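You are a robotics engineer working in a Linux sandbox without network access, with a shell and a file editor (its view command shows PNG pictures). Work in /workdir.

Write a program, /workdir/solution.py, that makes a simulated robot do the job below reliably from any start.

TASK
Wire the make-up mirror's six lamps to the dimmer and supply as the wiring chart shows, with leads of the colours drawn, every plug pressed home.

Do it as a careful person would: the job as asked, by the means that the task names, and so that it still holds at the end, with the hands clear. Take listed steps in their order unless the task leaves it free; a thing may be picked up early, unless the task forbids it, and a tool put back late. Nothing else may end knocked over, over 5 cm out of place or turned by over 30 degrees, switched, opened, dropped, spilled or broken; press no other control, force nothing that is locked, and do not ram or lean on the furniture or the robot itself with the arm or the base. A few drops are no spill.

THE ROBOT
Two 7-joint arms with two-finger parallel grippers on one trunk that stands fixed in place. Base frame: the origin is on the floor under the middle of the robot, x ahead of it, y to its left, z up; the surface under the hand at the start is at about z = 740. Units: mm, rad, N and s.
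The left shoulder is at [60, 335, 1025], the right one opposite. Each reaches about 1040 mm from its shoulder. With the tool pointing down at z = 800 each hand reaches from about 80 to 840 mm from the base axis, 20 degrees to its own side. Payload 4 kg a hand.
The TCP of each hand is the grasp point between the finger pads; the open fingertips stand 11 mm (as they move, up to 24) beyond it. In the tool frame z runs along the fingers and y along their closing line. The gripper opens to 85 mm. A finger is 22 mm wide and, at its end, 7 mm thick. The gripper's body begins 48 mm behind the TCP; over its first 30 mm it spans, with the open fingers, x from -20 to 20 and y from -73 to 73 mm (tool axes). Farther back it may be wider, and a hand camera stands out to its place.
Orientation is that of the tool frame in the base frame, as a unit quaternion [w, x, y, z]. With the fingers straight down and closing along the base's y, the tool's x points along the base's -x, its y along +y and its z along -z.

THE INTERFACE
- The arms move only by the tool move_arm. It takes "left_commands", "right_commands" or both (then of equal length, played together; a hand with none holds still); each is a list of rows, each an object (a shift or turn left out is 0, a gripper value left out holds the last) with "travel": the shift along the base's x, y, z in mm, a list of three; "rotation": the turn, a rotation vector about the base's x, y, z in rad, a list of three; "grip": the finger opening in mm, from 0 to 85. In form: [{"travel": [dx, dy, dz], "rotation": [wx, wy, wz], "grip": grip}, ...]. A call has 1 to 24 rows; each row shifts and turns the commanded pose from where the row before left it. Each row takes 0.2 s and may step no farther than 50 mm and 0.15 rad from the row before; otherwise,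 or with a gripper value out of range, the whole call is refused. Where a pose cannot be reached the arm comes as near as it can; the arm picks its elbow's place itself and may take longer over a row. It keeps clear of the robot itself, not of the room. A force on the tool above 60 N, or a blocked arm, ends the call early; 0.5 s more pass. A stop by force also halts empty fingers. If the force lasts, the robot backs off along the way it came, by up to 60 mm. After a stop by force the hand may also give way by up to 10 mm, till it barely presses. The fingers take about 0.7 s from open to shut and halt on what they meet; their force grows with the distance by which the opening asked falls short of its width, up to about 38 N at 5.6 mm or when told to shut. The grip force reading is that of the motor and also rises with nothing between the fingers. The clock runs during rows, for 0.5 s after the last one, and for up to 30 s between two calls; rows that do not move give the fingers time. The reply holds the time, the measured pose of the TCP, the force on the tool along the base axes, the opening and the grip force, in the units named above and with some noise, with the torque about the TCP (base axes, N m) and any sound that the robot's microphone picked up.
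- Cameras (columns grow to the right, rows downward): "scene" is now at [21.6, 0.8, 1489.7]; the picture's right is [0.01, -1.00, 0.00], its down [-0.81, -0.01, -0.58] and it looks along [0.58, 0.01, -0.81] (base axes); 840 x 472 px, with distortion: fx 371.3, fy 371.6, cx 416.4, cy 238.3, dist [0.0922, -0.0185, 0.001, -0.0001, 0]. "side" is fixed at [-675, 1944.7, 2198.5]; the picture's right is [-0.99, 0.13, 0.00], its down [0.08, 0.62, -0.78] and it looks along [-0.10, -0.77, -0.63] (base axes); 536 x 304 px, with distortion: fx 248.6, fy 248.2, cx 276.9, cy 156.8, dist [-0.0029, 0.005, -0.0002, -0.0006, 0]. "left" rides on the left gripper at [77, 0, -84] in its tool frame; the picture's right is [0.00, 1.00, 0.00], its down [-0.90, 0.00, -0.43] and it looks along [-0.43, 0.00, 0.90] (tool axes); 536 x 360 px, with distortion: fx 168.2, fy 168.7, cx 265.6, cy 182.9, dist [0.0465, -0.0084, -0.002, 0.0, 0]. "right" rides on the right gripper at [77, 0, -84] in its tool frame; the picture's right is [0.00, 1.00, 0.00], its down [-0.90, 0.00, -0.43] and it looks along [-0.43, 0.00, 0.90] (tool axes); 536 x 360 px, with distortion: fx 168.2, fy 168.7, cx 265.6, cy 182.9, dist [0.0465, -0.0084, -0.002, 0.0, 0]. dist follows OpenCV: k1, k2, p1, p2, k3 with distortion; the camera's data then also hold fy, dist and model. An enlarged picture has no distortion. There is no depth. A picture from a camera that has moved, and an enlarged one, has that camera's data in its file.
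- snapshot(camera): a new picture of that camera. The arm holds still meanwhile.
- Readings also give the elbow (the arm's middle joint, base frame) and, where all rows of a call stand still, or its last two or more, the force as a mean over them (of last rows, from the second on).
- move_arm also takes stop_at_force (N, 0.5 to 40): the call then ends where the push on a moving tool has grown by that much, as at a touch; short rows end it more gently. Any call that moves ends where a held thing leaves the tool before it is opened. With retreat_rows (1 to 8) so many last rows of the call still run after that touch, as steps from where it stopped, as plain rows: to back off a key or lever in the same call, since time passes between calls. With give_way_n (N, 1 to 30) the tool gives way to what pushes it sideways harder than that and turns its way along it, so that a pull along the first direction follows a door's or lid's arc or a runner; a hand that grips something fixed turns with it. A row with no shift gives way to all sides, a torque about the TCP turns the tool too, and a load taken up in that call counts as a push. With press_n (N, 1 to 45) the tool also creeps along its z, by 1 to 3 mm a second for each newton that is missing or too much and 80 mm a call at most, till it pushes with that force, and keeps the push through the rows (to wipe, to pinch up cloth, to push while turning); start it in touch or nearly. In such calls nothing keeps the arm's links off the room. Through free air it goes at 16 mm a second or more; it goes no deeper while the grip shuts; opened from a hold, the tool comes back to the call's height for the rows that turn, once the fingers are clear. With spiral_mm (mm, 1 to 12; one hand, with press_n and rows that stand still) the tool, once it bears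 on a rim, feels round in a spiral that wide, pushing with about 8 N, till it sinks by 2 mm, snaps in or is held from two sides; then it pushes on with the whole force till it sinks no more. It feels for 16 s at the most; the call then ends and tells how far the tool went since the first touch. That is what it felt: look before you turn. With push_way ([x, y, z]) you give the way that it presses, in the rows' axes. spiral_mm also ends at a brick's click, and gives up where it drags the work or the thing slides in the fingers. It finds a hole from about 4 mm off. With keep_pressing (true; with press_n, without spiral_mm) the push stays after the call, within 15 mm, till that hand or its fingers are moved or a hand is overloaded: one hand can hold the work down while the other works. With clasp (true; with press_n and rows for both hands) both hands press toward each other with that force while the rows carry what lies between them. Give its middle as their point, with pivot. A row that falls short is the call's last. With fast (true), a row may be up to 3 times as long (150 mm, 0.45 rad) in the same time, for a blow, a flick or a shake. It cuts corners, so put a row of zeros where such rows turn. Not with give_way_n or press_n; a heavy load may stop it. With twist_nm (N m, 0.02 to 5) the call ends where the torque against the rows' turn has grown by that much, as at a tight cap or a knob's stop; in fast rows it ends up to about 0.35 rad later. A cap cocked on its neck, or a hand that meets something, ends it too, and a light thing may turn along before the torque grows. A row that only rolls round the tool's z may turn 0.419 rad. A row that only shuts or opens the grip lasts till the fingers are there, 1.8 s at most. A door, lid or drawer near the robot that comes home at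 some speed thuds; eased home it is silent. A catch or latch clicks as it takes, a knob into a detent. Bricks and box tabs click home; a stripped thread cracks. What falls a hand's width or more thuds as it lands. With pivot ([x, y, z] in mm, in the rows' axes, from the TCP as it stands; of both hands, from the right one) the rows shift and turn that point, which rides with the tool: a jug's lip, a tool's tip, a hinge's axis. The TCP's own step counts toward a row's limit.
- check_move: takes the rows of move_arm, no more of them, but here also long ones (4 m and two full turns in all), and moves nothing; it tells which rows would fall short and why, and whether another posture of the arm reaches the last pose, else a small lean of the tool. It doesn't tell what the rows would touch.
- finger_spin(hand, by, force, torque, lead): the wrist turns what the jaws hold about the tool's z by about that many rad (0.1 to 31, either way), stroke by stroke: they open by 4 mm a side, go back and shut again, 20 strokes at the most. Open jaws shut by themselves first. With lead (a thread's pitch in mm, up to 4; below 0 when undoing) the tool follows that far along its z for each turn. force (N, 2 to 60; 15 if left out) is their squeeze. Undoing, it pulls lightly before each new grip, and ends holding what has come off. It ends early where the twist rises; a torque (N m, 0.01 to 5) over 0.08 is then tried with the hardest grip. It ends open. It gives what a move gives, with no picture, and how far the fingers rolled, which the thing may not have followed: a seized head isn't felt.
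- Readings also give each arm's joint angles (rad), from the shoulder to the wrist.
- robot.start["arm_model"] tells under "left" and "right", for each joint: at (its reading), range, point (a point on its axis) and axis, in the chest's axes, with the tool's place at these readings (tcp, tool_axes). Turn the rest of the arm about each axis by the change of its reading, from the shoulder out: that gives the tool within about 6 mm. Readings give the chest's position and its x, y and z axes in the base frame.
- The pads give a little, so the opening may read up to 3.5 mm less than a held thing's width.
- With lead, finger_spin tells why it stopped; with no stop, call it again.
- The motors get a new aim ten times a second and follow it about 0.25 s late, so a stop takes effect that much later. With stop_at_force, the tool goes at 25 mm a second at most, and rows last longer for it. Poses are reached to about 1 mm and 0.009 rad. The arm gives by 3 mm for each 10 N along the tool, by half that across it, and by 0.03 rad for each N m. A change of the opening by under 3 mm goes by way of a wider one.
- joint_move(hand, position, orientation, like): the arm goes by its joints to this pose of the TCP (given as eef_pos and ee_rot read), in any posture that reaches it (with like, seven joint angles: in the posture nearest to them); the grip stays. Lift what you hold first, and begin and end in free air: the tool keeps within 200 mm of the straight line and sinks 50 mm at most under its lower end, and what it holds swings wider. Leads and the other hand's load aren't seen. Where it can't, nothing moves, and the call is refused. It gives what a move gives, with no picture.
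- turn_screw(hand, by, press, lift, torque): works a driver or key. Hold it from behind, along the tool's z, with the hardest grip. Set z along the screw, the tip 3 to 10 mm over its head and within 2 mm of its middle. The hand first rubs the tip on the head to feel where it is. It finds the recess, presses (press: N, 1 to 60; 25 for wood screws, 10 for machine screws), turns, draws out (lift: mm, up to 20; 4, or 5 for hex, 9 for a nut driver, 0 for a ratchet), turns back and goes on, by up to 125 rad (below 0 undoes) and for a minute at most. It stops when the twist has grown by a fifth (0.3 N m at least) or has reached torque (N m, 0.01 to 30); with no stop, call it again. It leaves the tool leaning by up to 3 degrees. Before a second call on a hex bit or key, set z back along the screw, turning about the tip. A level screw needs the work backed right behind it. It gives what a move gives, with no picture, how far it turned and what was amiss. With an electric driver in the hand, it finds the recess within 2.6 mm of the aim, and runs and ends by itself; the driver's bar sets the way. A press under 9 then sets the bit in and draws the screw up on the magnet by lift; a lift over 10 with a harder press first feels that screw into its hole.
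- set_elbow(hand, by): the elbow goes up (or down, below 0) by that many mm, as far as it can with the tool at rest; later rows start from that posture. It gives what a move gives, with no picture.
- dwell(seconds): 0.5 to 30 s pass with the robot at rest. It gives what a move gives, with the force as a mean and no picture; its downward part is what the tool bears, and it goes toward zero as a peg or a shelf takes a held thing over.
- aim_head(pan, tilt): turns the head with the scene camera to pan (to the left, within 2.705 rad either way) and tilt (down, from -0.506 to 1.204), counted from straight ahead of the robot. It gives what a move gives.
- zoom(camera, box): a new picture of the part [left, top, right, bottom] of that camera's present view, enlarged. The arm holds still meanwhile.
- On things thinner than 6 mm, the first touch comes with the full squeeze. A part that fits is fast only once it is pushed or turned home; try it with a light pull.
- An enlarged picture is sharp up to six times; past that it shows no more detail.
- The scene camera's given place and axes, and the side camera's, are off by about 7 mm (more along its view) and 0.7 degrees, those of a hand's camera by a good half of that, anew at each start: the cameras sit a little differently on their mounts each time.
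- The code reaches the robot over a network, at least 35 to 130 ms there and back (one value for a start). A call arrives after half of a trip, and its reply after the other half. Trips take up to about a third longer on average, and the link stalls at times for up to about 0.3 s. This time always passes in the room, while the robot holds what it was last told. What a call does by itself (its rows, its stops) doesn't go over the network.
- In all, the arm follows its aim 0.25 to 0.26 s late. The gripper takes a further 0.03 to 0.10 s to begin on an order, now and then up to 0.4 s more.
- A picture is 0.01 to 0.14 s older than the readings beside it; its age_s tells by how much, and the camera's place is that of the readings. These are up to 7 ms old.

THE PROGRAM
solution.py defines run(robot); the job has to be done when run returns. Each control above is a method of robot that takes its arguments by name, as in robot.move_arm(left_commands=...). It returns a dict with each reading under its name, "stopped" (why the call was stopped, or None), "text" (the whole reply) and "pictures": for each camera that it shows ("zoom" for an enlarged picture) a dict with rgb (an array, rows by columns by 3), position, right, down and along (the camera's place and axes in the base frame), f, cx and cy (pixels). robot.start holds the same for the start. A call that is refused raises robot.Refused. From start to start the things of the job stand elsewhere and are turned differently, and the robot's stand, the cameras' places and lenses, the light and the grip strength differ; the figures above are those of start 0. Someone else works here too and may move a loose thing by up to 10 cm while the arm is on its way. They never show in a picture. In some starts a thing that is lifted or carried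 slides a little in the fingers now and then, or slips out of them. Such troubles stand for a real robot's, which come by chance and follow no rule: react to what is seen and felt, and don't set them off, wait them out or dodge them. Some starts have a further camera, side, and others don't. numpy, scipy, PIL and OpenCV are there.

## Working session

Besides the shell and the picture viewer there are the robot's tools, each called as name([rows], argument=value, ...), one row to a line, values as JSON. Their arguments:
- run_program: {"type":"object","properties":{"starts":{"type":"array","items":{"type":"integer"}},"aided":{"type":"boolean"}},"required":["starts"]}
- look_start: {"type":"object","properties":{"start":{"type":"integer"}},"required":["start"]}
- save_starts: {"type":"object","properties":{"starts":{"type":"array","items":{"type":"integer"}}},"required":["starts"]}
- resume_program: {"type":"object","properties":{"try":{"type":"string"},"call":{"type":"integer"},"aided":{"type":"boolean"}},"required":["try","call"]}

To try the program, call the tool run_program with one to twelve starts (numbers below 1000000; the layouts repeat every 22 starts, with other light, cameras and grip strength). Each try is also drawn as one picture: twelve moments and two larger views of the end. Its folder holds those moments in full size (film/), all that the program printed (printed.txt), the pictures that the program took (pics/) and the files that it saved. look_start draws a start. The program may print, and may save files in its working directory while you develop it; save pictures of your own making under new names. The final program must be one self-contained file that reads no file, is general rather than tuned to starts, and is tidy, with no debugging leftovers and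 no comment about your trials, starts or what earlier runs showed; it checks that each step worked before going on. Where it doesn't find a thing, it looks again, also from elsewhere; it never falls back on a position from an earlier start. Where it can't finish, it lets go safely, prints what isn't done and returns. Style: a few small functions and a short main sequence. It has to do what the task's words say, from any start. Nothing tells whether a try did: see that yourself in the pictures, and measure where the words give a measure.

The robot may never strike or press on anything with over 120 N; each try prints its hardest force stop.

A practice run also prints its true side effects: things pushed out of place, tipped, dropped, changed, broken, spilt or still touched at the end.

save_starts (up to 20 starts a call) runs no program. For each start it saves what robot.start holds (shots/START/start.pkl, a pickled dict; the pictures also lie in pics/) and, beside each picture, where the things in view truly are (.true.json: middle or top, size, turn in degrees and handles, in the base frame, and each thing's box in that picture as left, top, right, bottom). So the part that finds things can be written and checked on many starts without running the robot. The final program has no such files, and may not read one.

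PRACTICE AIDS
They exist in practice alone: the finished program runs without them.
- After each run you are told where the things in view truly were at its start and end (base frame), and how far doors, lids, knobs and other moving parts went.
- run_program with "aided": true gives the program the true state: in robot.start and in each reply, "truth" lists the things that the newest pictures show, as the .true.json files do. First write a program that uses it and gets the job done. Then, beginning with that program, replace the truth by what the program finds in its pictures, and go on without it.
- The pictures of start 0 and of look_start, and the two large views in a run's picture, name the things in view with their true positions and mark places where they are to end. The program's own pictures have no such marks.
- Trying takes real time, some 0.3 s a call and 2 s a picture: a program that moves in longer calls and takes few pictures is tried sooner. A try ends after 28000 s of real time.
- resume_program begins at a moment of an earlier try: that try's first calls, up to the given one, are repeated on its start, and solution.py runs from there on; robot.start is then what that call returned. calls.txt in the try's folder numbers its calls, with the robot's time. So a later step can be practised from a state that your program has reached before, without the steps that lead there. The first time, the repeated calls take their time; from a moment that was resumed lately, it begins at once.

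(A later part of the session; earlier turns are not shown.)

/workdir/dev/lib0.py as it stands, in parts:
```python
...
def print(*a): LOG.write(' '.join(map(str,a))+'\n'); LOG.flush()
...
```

run_program(starts=[100,101,102,103,104,105,106,107,108,109,110])

```text
start 100: the program ran to its end; ended at 776 s after 445 calls; force stops 0; side effects: none; picture: runs/040_start100/film.png
truly, at the start (base frame, mm): red link lead middle [762.0, 440.0, 743.0]; red barrel plug middle [737.0, 368.0, 745.0], turned -8.0 degrees; red barrel plug middle [781.0, 366.0, 745.0], turned -175.0 degrees; blue link lead middle [668.0, 448.0, 742.0]; blue barrel plug middle [626.0, 361.0, 745.0], turned -12.0 degrees; blue barrel plug middle [669.0, 352.0, 745.0], turned 167.0 degrees; white link lead middle [546.0, 422.0, 743.0]; white barrel plug middle [531.0, 352.0, 745.0], turned 1.0 degrees; white barrel plug middle [575.0, 356.0, 745.0], turned -169.0 degrees; white link lead middle [440.0, -168.0, 743.0]; white barrel plug middle [395.0, -113.0, 745.0], turned 26.0 degrees; white barrel plug middle [436.0, -97.0, 745.0], turned -164.0 degrees; white link lead middle [637.0, -301.0, 743.0]; white barrel plug middle [589.0, -249.0, 745.0], turned 29.0 degrees; white barrel plug middle [629.0, -230.0, 745.0], turned -161.0 degrees; white link lead middle [711.0, -289.0, 743.0]
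truly, at the end (base frame, mm): red link lead middle [693.0, 269.0, 852.0]; red barrel plug middle [708.0, 275.0, 786.0], turned 150.0 degrees; red barrel plug middle [648.0, 275.0, 786.0], turned -107.0 degrees; blue link lead middle [656.0, -117.0, 831.0]; blue barrel plug middle [548.0, -145.0, 786.0], turned 106.0 degrees; blue barrel plug middle [748.0, -146.0, 786.0], turned -116.0 degrees; white link lead middle [767.0, 88.0, 849.0]; white barrel plug middle [748.0, 105.0, 786.0], turned 166.0 degrees; white barrel plug middle [748.0, 61.0, 786.0], turned 175.0 degrees; white link lead middle [761.0, -48.0, 851.0]; white barrel plug middle [748.0, -65.0, 786.0], turned -166.0 degrees; white barrel plug middle [748.0, -20.0, 786.0], turned 160.0 degrees; white link lead middle [561.0, 75.0, 849.0]; white barrel plug middle [548.0, 60.0, 786.0], turned -165.0 degrees; white barrel plug middle [548.0, 105.0, 786.0], turned 153.0 degrees; white link lead middle [558.0, -54.0, 847.0]
All seven leads are plugged in.

start 101: the program ran to its end; ended at 741 s after 423 calls; force stops 0; side effects: none; picture: runs/040_start101/film.png
truly, at the start (base frame, mm): red link lead middle [663.0, 414.0, 743.0]; red barrel plug middle [675.0, 339.0, 745.0], turned 20.0 degrees; red barrel plug middle [715.0, 358.0, 745.0], turned -145.0 degrees; blue link lead middle [595.0, 420.0, 742.0]; blue barrel plug middle [553.0, 333.0, 745.0], turned -12.0 degrees; blue barrel plug middle [596.0, 324.0, 745.0], turned 167.0 degrees; white link lead middle [362.0, 280.0, 743.0]; white barrel plug middle [349.0, 210.0, 745.0], turned 3.0 degrees; white barrel plug middle [393.0, 216.0, 745.0], turned -166.0 degrees; white link lead middle [482.0, -400.0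, 744.0]; white barrel plug middle [461.0, -331.0, 745.0], turned -180.0 degrees; white barrel plug middle [505.0, -332.0, 746.0], turned 155.0 degrees; white link lead middle [516.0, -342.0, 743.0]; white barrel plug middle [504.0, -272.0, 745.0], turned 170.0 degrees; white barrel plug middle [548.0, -278.0, 745.0], turned -6.0 degrees; white link lead middle [662.0, -376.0, 743.0]
truly, at the end (base frame, mm): red link lead middle [616.0, 249.0, 844.0]; red barrel plug middle [598.0, 225.0, 786.0], turned -60.0 degrees; red barrel plug middle [658.0, 225.0, 786.0], turned 65.0 degrees; blue link lead middle [603.0, -167.0, 825.0]; blue barrel plug middle [498.0, -195.0, 786.0], turned 103.0 degrees; blue barrel plug middle [698.0, -195.0, 786.0], turned -120.0 degrees; white link lead middle [712.0, -86.0, 850.0]; white barrel plug middle [698.0, -70.0, 786.0], turned 161.0 degrees; white barrel plug middle [698.0, -115.0, 786.0], turned -151.0 degrees; white link lead middle [709.0, 24.0, 850.0]; white barrel plug middle [697.0, 10.0, 786.0], turned 164.0 degrees; white barrel plug middle [698.0, 55.0, 786.0], turned 150.0 degrees; white link lead middle [511.0, 25.0, 850.0]; white barrel plug middle [498.0, 10.0, 786.0], turned -165.0 degrees; white barrel plug middle [498.0, 55.0, 786.0], turned 147.0 degrees; white link lead middle [509.0, -102.0, 848.0]
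All seven leads are plugged in.

start 102: the program ran to its end; ended at 786 s after 447 calls; force stops 0; side effects: none; picture: runs/040_start102/film.png
truly, at the start (base frame, mm): red link lead middle [784.0, 308.0, 743.0]; red barrel plug middle [746.0, 242.0, 745.0], turned -19.0 degrees; red barrel plug middle [789.0, 232.0, 745.0], turned 175.0 degrees; blue link lead middle [585.0, 341.0, 742.0]; blue barrel plug middle [561.0, 248.0, 745.0], turned -1.0 degrees; blue barrel plug middle [605.0, 247.0, 745.0], turned 178.0 degrees; white link lead middle [411.0, 290.0, 743.0]; white barrel plug middle [401.0, 220.0, 745.0], turned 5.0 degrees; white barrel plug middle [445.0, 227.0, 745.0], turned -165.0 degrees; white link lead middle [418.0, -397.0, 743.0]; white barrel plug middle [369.0, -345.0, 745.0], turned 30.0 degrees; white barrel plug middle [409.0, -326.0, 745.0], turned -160.0 degrees; white link lead middle [475.0, -426.0, 743.0]; white barrel plug middle [475.0, -354.0, 745.0], turned -13.0 degrees; white barrel plug middle [517.0, -368.0, 745.0], turned 157.0 degrees; white link lead middle [634.0, -391.0, 743.0]
truly, at the end (base frame, mm): red link lead middle [640.0, 175.0, 855.0]; red barrel plug middle [658.0, 175.0, 786.0], turned 160.0 degrees; red barrel plug middle [598.0, 175.0, 786.0], turned -139.0 degrees; blue link lead middle [604.0, -217.0, 825.0]; blue barrel plug middle [498.0, -245.0, 786.0], turned 102.0 degrees; blue barrel plug middle [698.0, -245.0, 786.0], turned -127.0 degrees; white link lead middle [716.0, -13.0, 848.0]; white barrel plug middle [698.0, 5.0, 786.0], turned 166.0 degrees; white barrel plug middle [698.0, -40.0, 786.0], turned -164.0 degrees; white link lead middle [710.0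, -148.0, 851.0]; white barrel plug middle [698.0, -165.0, 786.0], turned -167.0 degrees; white barrel plug middle [698.0, -120.0, 786.0], turned 157.0 degrees; white link lead middle [508.0, -25.0, 850.0]; white barrel plug middle [498.0, -40.0, 786.0], turned -169.0 degrees; white barrel plug middle [498.0, 5.0, 786.0], turned 164.0 degrees; white link lead middle [505.0, -149.0, 851.0]
All seven leads are plugged in.

start 103: the program ran to its end; ended at 762 s after 440 calls; force stops 0; side effects: none; picture: runs/040_start103/film.png
truly, at the start (base frame, mm): red link lead middle [736.0, 485.0, 743.0]; red barrel plug middle [738.0, 409.0, 745.0], turned 12.0 degrees; red barrel plug middle [780.0, 422.0, 745.0], turned -154.0 degrees; blue link lead middle [645.0, 485.0, 742.0]; blue barrel plug middle [574.0, 421.0, 745.0], turned -34.0 degrees; blue barrel plug middle [610.0, 396.0, 745.0], turned 145.0 degrees; white link lead middle [383.0, 374.0, 743.0]; white barrel plug middle [381.0, 302.0, 745.0], turned 12.0 degrees; white barrel plug middle [423.0, 315.0, 745.0], turned -158.0 degrees; white link lead middle [374.0, -237.0, 743.0]; white barrel plug middle [389.0, -167.0, 745.0], turned -26.0 degrees; white barrel plug middle [427.0, -189.0, 745.0], turned 145.0 degrees; white link lead middle [572.0, -244.0, 743.0]; white barrel plug middle [538.0, -181.0, 745.0], turned 15.0 degrees; white barrel plug middle [581.0, -173.0, 745.0], turned -174.0 degrees; white link lead middle [677.0, -291.0, 743.0]
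truly, at the end (base frame, mm): red link lead middle [616.0, 353.0, 839.0]; red barrel plug middle [598.0, 325.0, 786.0], turned -75.0 degrees; red barrel plug middle [658.0, 325.0, 786.0], turned 82.0 degrees; blue link lead middle [604.0, -66.0, 826.0]; blue barrel plug middle [498.0, -95.0, 786.0], turned 105.0 degrees; blue barrel plug middle [698.0, -95.0, 786.0], turned -125.0 degrees; white link lead middle [710.0, 13.0, 851.0]; white barrel plug middle [698.0, 30.0, 786.0], turned 168.0 degrees; white barrel plug middle [698.0, -15.0, 786.0], turned -148.0 degrees; white link lead middle [711.0, 125.0, 850.0]; white barrel plug middle [698.0, 110.0, 786.0], turned 163.0 degrees; white barrel plug middle [698.0, 155.0, 786.0], turned 152.0 degrees; white link lead middle [512.0, 126.0, 849.0]; white barrel plug middle [498.0, 110.0, 786.0], turned -165.0 degrees; white barrel plug middle [498.0, 155.0, 786.0], turned 148.0 degrees; white link lead middle [509.0, -2.0, 849.0]
All seven leads are plugged in.

start 104: the program ran to its end; ended at 842 s after 480 calls; force stops 0; side effects: none; picture: runs/040_start104/film.png
truly, at the start (base frame, mm): red link lead middle [672.0, 439.0, 745.0]; red barrel plug middle [695.0, 365.0, 745.0], turned -149.0 degrees; red barrel plug middle [727.0, 390.0, 745.0], turned -149.0 degrees; blue link lead middle [622.0, 484.0, 743.0]; blue barrel plug middle [591.0, 391.0, 745.0], turned 172.0 degrees; blue barrel plug middle [631.0, 392.0, 746.0], turned -99.0 degrees; white link lead middle [496.0, 428.0, 743.0]; white barrel plug middle [449.0, 374.0, 745.0], turned -27.0 degrees; white barrel plug middle [490.0, 357.0, 745.0], turned 163.0 degrees; white link lead middle [448.0, -306.0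, 743.0]; white barrel plug middle [441.0, -235.0, 745.0], turned -8.0 degrees; white barrel plug middle [484.0, -244.0, 745.0], turned 163.0 degrees; white link lead middle [561.0, -329.0, 743.0]; white barrel plug middle [527.0, -266.0, 745.0], turned 15.0 degrees; white barrel plug middle [571.0, -258.0, 745.0], turned -175.0 degrees; white link lead middle [640.0, -291.0, 743.0]
truly, at the end (base frame, mm): red link lead middle [638.0, 276.0, 856.0]; red barrel plug middle [658.0, 275.0, 786.0], turned 165.0 degrees; red barrel plug middle [598.0, 275.0, 786.0], turned -148.0 degrees; blue link lead middle [605.0, -117.0, 836.0]; blue barrel plug middle [498.0, -145.0, 786.0], turned 118.0 degrees; blue barrel plug middle [698.0, -145.0, 786.0], turned -135.0 degrees; white link lead middle [715.0, 87.0, 850.0]; white barrel plug middle [698.0, 105.0, 786.0], turned 167.0 degrees; white barrel plug middle [698.0, 60.0, 786.0], turned 170.0 degrees; white link lead middle [712.0, -49.0, 850.0]; white barrel plug middle [698.0, -66.0, 786.0], turned -164.0 degrees; white barrel plug middle [698.0, -20.0, 786.0], turned 160.0 degrees; white link lead middle [511.0, 79.0, 849.0]; white barrel plug middle [498.0, 60.0, 786.0], turned -164.0 degrees; white barrel plug middle [498.0, 105.0, 786.0], turned 141.0 degrees; white link lead middle [509.0, -50.0, 849.0]
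Setback from dimmer OUT to 1 IN: the fingers didn't shut on the plug
Setback from dimmer OUT to 1 IN: stopped in row 11 (right hand): the held thing left the tool; the commanded pose is now the measured one
All seven leads are plugged in.

start 105: the program ran to its end; ended at 740 s after 430 calls; force stops 0; side effects: none; picture: runs/040_start105/film.png
truly, at the start (base frame, mm): red link lead middle [771.0, 384.0, 743.0]; red barrel plug middle [719.0, 329.0, 745.0], turned -33.0 degrees; red barrel plug middle [758.0, 309.0, 745.0], turned 162.0 degrees; blue link lead middle [669.0, 394.0, 742.0]; blue barrel plug middle [623.0, 310.0, 745.0], turned -15.0 degrees; blue barrel plug middle [665.0, 298.0, 745.0], turned 164.0 degrees; white link lead middle [526.0, 324.0, 743.0]; white barrel plug middle [470.0, 280.0, 745.0], turned -39.0 degrees; white barrel plug middle [506.0, 256.0, 745.0], turned 152.0 degrees; white link lead middle [485.0, -350.0, 743.0]; white barrel plug middle [458.0, -284.0, 745.0], turned 9.0 degrees; white barrel plug middle [502.0, -280.0, 745.0], turned 180.0 degrees; white link lead middle [587.0, -390.0, 743.0]; white barrel plug middle [582.0, -319.0, 745.0], turned -10.0 degrees; white barrel plug middle [625.0, -330.0, 745.0], turned 160.0 degrees; white link lead middle [705.0, -338.0, 743.0]
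truly, at the end (base frame, mm): red link lead middle [690.0, 223.0, 855.0]; red barrel plug middle [708.0, 225.0, 786.0], turned 156.0 degrees; red barrel plug middle [648.0, 225.0, 786.0], turned -136.0 degrees; blue link lead middle [653.0, -166.0, 824.0]; blue barrel plug middle [548.0, -195.0, 786.0], turned 102.0 degrees; blue barrel plug middle [748.0, -195.0, 786.0], turned -120.0 degrees; white link lead middle [764.0, 37.0, 849.0]; white barrel plug middle [748.0, 55.0, 786.0], turned 166.0 degrees; white barrel plug middle [748.0, 10.0, 786.0], turned -173.0 degrees; white link lead middle [762.0, -97.0, 850.0]; white barrel plug middle [748.0, -115.0, 786.0], turned -166.0 degrees; white barrel plug middle [748.0, -69.0, 786.0], turned 153.0 degrees; white link lead middle [561.0, 25.0, 850.0]; white barrel plug middle [548.0, 10.0, 786.0], turned -165.0 degrees; white barrel plug middle [548.0, 55.0, 786.0], turned 151.0 degrees; white link lead middle [557.0, -105.0, 847.0]
All seven leads are plugged in.

start 106: the program ran to its end; ended at 766 s after 432 calls; force stops 0; side effects: none; picture: runs/040_start106/film.png
truly, at the start (base frame, mm): red link lead middle [774.0, 376.0, 743.0]; red barrel plug middle [740.0, 307.0, 745.0], turned -15.0 degrees; red barrel plug middle [783.0, 300.0, 745.0], turned 178.0 degrees; blue link lead middle [664.0, 351.0, 742.0]; blue barrel plug middle [650.0, 256.0, 745.0], turned 5.0 degrees; blue barrel plug middle [694.0, 259.0, 745.0], turned -176.0 degrees; white link lead middle [522.0, 348.0, 743.0]; white barrel plug middle [480.0, 290.0, 745.0], turned -22.0 degrees; white barrel plug middle [522.0, 277.0, 745.0], turned 168.0 degrees; white link lead middle [475.0, -400.0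, 743.0]; white barrel plug middle [471.0, -328.0, 745.0], turned -11.0 degrees; white barrel plug middle [514.0, -340.0, 745.0], turned 160.0 degrees; white link lead middle [639.0, -431.0, 745.0]; white barrel plug middle [587.0, -379.0, 745.0], turned -151.0 degrees; white barrel plug middle [626.0, -365.0, 746.0], turned -175.0 degrees; white link lead middle [691.0, -432.0, 745.0]
truly, at the end (base frame, mm): red link lead middle [691.0, 172.0, 853.0]; red barrel plug middle [708.0, 176.0, 786.0], turned 151.0 degrees; red barrel plug middle [648.0, 175.0, 786.0], turned -106.0 degrees; blue link lead middle [644.0, -265.0, 844.0]; blue barrel plug middle [748.0, -245.0, 786.0], turned -84.0 degrees; blue barrel plug middle [548.0, -245.0, 786.0], turned 72.0 degrees; white link lead middle [765.0, -12.0, 849.0]; white barrel plug middle [748.0, 6.0, 786.0], turned 165.0 degrees; white barrel plug middle [748.0, -40.0, 786.0], turned 180.0 degrees; white link lead middle [761.0, -147.0, 851.0]; white barrel plug middle [748.0, -165.0, 786.0], turned -162.0 degrees; white barrel plug middle [748.0, -120.0, 786.0], turned 151.0 degrees; white link lead middle [561.0, -26.0, 849.0]; white barrel plug middle [548.0, -40.0, 786.0], turned -166.0 degrees; white barrel plug middle [548.0, 5.0, 786.0], turned 145.0 degrees; white link lead middle [556.0, -151.0, 850.0]
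All seven leads are plugged in.

start 107: the program ran to its end; ended at 755 s after 431 calls; force stops 0; side effects: none; picture: runs/040_start107/film.png
truly, at the start (base frame, mm): red link lead middle [738.0, 535.0, 743.0]; red barrel plug middle [701.0, 468.0, 745.0], turned -18.0 degrees; red barrel plug middle [744.0, 459.0, 745.0], turned 176.0 degrees; blue link lead middle [607.0, 517.0, 742.0]; blue barrel plug middle [605.0, 422.0, 745.0], turned 12.0 degrees; blue barrel plug middle [648.0, 431.0, 745.0], turned -169.0 degrees; white link lead middle [521.0, 518.0, 743.0]; white barrel plug middle [504.0, 449.0, 745.0], turned 0.0 degrees; white barrel plug middle [548.0, 452.0, 745.0], turned -170.0 degrees; white link lead middle [439.0, -119.0, 743.0]; white barrel plug middle [382.0, -76.0, 745.0], turned 39.0 degrees; white barrel plug middle [418.0, -51.0, 745.0], turned -150.0 degrees; white link lead middle [572.0, -250.0, 743.0]; white barrel plug middle [579.0, -178.0, 745.0], turned -19.0 degrees; white barrel plug middle [619.0, -196.0, 745.0], turned 151.0 degrees; white link lead middle [696.0, -268.0, 743.0]
truly, at the end (base frame, mm): red link lead middle [688.0, 326.0, 855.0]; red barrel plug middle [708.0, 325.0, 786.0], turned 162.0 degrees; red barrel plug middle [648.0, 325.0, 786.0], turned -142.0 degrees; blue link lead middle [655.0, -67.0, 830.0]; blue barrel plug middle [548.0, -95.0, 786.0], turned 106.0 degrees; blue barrel plug middle [748.0, -95.0, 786.0], turned -119.0 degrees; white link lead middle [766.0, 139.0, 849.0]; white barrel plug middle [748.0, 155.0, 786.0], turned 167.0 degrees; white barrel plug middle [748.0, 110.0, 786.0], turned -168.0 degrees; white link lead middle [760.0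, 3.0, 851.0]; white barrel plug middle [748.0, -15.0, 786.0], turned -162.0 degrees; white barrel plug middle [748.0, 31.0, 786.0], turned 154.0 degrees; white link lead middle [561.0, 124.0, 849.0]; white barrel plug middle [548.0, 110.0, 786.0], turned -164.0 degrees; white barrel plug middle [548.0, 155.0, 786.0], turned 147.0 degrees; white link lead middle [559.0, -3.0, 849.0]
All seven leads are plugged in.

start 108: the program ran to its end; ended at 760 s after 437 calls; force stops 0; side effects: none; picture: runs/040_start108/film.png
truly, at the start (base frame, mm): red link lead middle [731.0, 374.0, 743.0]; red barrel plug middle [690.0, 309.0, 745.0], turned -21.0 degrees; red barrel plug middle [733.0, 297.0, 745.0], turned 173.0 degrees; blue link lead middle [582.0, 413.0, 742.0]; blue barrel plug middle [595.0, 318.0, 745.0], turned 22.0 degrees; blue barrel plug middle [636.0, 334.0, 745.0], turned -159.0 degrees; white link lead middle [354.0, 326.0, 743.0]; white barrel plug middle [362.0, 255.0, 745.0], turned 19.0 degrees; white barrel plug middle [402.0, 273.0, 745.0], turned -150.0 degrees; white link lead middle [375.0, -212.0, 743.0]; white barrel plug middle [329.0, -158.0, 745.0], turned 26.0 degrees; white barrel plug middle [370.0, -141.0, 745.0], turned -163.0 degrees; white link lead middle [496.0, -347.0, 743.0]; white barrel plug middle [474.0, -278.0, 745.0], turned 4.0 degrees; white barrel plug middle [518.0, -279.0, 745.0], turned 175.0 degrees; white link lead middle [572.0, -372.0, 743.0]
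truly, at the end (base frame, mm): red link lead middle [640.0, 225.0, 855.0]; red barrel plug middle [658.0, 225.0, 786.0], turned 162.0 degrees; red barrel plug middle [598.0, 225.0, 786.0], turned -138.0 degrees; blue link lead middle [603.0, -166.0, 825.0]; blue barrel plug middle [498.0, -195.0, 786.0], turned 107.0 degrees; blue barrel plug middle [698.0, -195.0, 786.0], turned -124.0 degrees; white link lead middle [715.0, -86.0, 848.0]; white barrel plug middle [698.0, -70.0, 786.0], turned 148.0 degrees; white barrel plug middle [698.0, -115.0, 786.0], turned -134.0 degrees; white link lead middle [710.0, 24.0, 850.0]; white barrel plug middle [698.0, 10.0, 786.0], turned 165.0 degrees; white barrel plug middle [698.0, 55.0, 786.0], turned 151.0 degrees; white link lead middle [511.0, 25.0, 850.0]; white barrel plug middle [498.0, 9.0, 786.0], turned -165.0 degrees; white barrel plug middle [498.0, 55.0, 786.0], turned 161.0 degrees; white link lead middle [507.0, -100.0, 851.0]
All seven leads are plugged in.

start 109: the program ran to its end; ended at 754 s after 434 calls; force stops 0; side effects: none; picture: runs/040_start109/film.png
truly, at the start (base frame, mm): red link lead middle [781.0, 434.0, 743.0]; red barrel plug middle [740.0, 370.0, 745.0], turned -21.0 degrees; red barrel plug middle [782.0, 358.0, 745.0], turned 172.0 degrees; blue link lead middle [635.0, 482.0, 742.0]; blue barrel plug middle [576.0, 406.0, 745.0], turned -24.0 degrees; blue barrel plug middle [616.0, 388.0, 745.0], turned 155.0 degrees; white link lead middle [405.0, 321.0, 743.0]; white barrel plug middle [390.0, 251.0, 745.0], turned 2.0 degrees; white barrel plug middle [434.0, 256.0, 745.0], turned -168.0 degrees; white link lead middle [442.0, -288.0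, 743.0]; white barrel plug middle [386.0, -244.0, 745.0], turned 38.0 degrees; white barrel plug middle [422.0, -220.0, 745.0], turned -151.0 degrees; white link lead middle [581.0, -330.0, 743.0]; white barrel plug middle [541.0, -271.0, 745.0], turned 20.0 degrees; white barrel plug middle [583.0, -258.0, 745.0], turned -169.0 degrees; white link lead middle [643.0, -298.0, 743.0]
truly, at the end (base frame, mm): red link lead middle [616.0, 301.0, 841.0]; red barrel plug middle [598.0, 275.0, 786.0], turned -75.0 degrees; red barrel plug middle [658.0, 275.0, 786.0], turned 78.0 degrees; blue link lead middle [606.0, -115.0, 828.0]; blue barrel plug middle [498.0, -145.0, 786.0], turned 101.0 degrees; blue barrel plug middle [698.0, -145.0, 786.0], turned -124.0 degrees; white link lead middle [715.0, 88.0, 849.0]; white barrel plug middle [698.0, 105.0, 786.0], turned 164.0 degrees; white barrel plug middle [698.0, 60.0, 786.0], turned -166.0 degrees; white link lead middle [711.0, -48.0, 851.0]; white barrel plug middle [698.0, -65.0, 786.0], turned -165.0 degrees; white barrel plug middle [698.0, -20.0, 786.0], turned 149.0 degrees; white link lead middle [512.0, 75.0, 848.0]; white barrel plug middle [498.0, 60.0, 786.0], turned -163.0 degrees; white barrel plug middle [498.0, 105.0, 786.0], turned 145.0 degrees; white link lead middle [512.0, -52.0, 847.0]
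Setback from 6 IN to 5 OUT: stopped in row 8 (left hand): the held thing left the tool; the commanded pose is now the measured one
All seven leads are plugged in.

start 110: the program ran to its end; ended at 815 s after 437 calls; force stops 0; side effects: none; picture: runs/040_start110/film.png
truly, at the start (base frame, mm): red link lead middle [781.0, 303.0, 743.0]; red barrel plug middle [744.0, 236.0, 745.0], turned -17.0 degrees; red barrel plug middle [788.0, 227.0, 745.0], turned 176.0 degrees; blue link lead middle [613.0, 367.0, 742.0]; blue barrel plug middle [578.0, 278.0, 745.0], turned -8.0 degrees; blue barrel plug middle [622.0, 272.0, 745.0], turned 171.0 degrees; white link lead middle [412.0, 252.0, 743.0]; white barrel plug middle [361.0, 203.0, 745.0], turned -33.0 degrees; white barrel plug middle [399.0, 182.0, 745.0], turned 157.0 degrees; white link lead middle [421.0, -347.0, 743.0]; white barrel plug middle [395.0, -280.0, 745.0], turned 7.0 degrees; white barrel plug middle [439.0, -278.0, 745.0], turned 178.0 degrees; white link lead middle [564.0, -404.0, 743.0]; white barrel plug middle [517.0, -350.0, 745.0], turned 27.0 degrees; white barrel plug middle [558.0, -333.0, 745.0], turned -162.0 degrees; white link lead middle [657.0, -440.0, 743.0]
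truly, at the end (base frame, mm): red link lead middle [638.0, 175.0, 856.0]; red barrel plug middle [658.0, 175.0, 786.0], turned 161.0 degrees; red barrel plug middle [598.0, 175.0, 786.0], turned -144.0 degrees; blue link lead middle [605.0, -217.0, 828.0]; blue barrel plug middle [498.0, -245.0, 786.0], turned 103.0 degrees; blue barrel plug middle [698.0, -245.0, 786.0], turned -121.0 degrees; white link lead middle [711.0, -137.0, 851.0]; white barrel plug middle [698.0, -120.0, 786.0], turned 163.0 degrees; white barrel plug middle [698.0, -165.0, 786.0], turned -152.0 degrees; white link lead middle [711.0, -26.0, 850.0]; white barrel plug middle [698.0, -40.0, 786.0], turned 167.0 degrees; white barrel plug middle [698.0, 5.0, 786.0], turned 151.0 degrees; white link lead middle [510.0, -26.0, 849.0]; white barrel plug middle [497.0, -40.0, 786.0], turned -165.0 degrees; white barrel plug middle [498.0, 6.0, 786.0], turned 153.0 degrees; white link lead middle [508.0, -153.0, 849.0]
All seven leads are plugged in.
```

```bash
cd /workdir; ls runs/040_start100 runs/040_start100/film; ls runs/040_start100/pics | tail -34; tail -22 runs/040_start100/calls.txt | cut -c1-160
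```

```text
runs/040_start100:
calls.txt
film
film.png
pics
printed.txt
solution.py

runs/040_start100/film:
00_0s.png
01_31s.png
02_58s.png
03_98s.png
04_139s.png
05_175s.png
06_254s.png
07_317s.png
08_445s.png
09_611s.png
10_680s.png
11_776s.png
459_zoom.json
459_zoom.png
461_zoom.json
461_zoom.png
462_zoom.json
462_zoom.png
482_zoom.json
482_zoom.png
483_zoom.json
483_zoom.png
484_zoom.json
484_zoom.png
485_zoom.json
485_zoom.png
486_zoom.json
486_zoom.png
487_zoom.json
487_zoom.png
488_zoom.json
488_zoom.png
489_zoom.json
489_zoom.png
490_zoom.json
490_zoom.png
491_zoom.json
491_zoom.png
492_zoom.json
492_zoom.png
493_zoom.json
493_zoom.png
494_zoom.json
494_zoom.png
495_zoom.json
495_zoom.png
424 761.3 s move_arm
425 762.3 s move_arm
426 763.7 s move_arm
427 765.0 s move_arm
428 769.0 s move_arm
429 771.0 s joint_move
430 773.0 s joint_move
431 773.1 s zoom
432 773.2 s zoom
433 773.4 s zoom
434 773.5 s zoom
435 773.6 s zoom
436 773.8 s zoom
437 773.9 s zoom
438 774.0 s zoom
439 774.1 s zoom
440 774.3 s zoom
441 774.4 s zoom
442 774.5 s zoom
443 774.7 s zoom
444 774.8 s zoom
445 776.4 s move_arm
```

View /workdir/runs/040_start104/film.png

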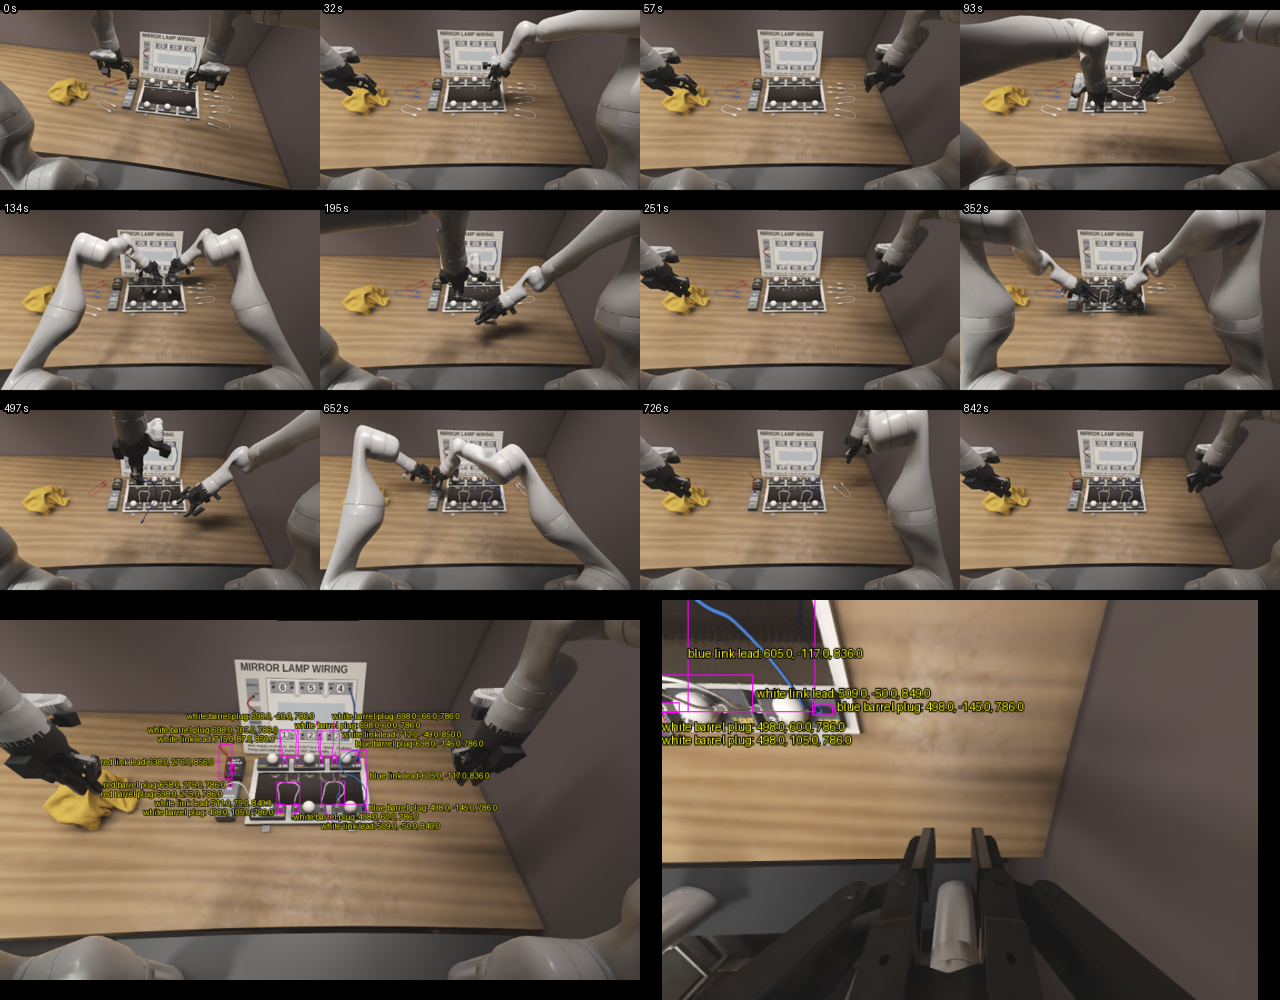

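```bash
cd /workdir && python3 - <<'E'
import glob
from PIL import Image, ImageDraw
names=["1 IN","1 OUT","2 IN","2 OUT","3 IN","3 OUT","4 IN","4 OUT","5 IN","5 OUT","6 IN","6 OUT","dimmer OUT","dimmer IN","supply OUT"]
names.remove("6 OUT")
want=["dimmer OUT","1 IN","1 OUT","2 OUT","3 IN"]
W,H=150,190
sheet=Image.new('RGB',(W*11,H*len(want)))
for c,s in enumerate(range(100,111)):
    fs=sorted(glob.glob(f'runs/040_start{s}/pics/*_zoom.png'))[-14:]
    for r,n in enumerate(want):
        im=Image.open(fs[names.index(n)]); w,h=im.size
        k=h*0.26
        im=im.crop((w/2-k*W/H,h/2-k*1.15,w/2+k*W/H,h/2+k*0.85)).resize((W,H),Image.LANCZOS)
        ImageDraw.Draw(im).text((2,2),f"{s} {n}",fill=(255,255,0))
        sheet.paste(im,(c*W,r*H))
sheet.save('v/final_plugs.png')
sheet=Image.new('RGB',(400*4,280*3))
for c,s in enumerate(range(100,111)):
    im=Image.open(sorted(glob.glob(f'runs/040_start{s}/film/*.png'))[-1]); w,h=im.size
    im=im.crop((w*0.27,h*0.15,w*0.71,h*0.70)).resize((400,280),Image.LANCZOS)
    ImageDraw.Draw(im).text((2,2),f"{s}",fill=(255,255,0))
    sheet.paste(im,(c%4*400,c//4*280))
sheet.save('v/final_scenes.png'); print(w,h)
E
```

```text
640 400
```

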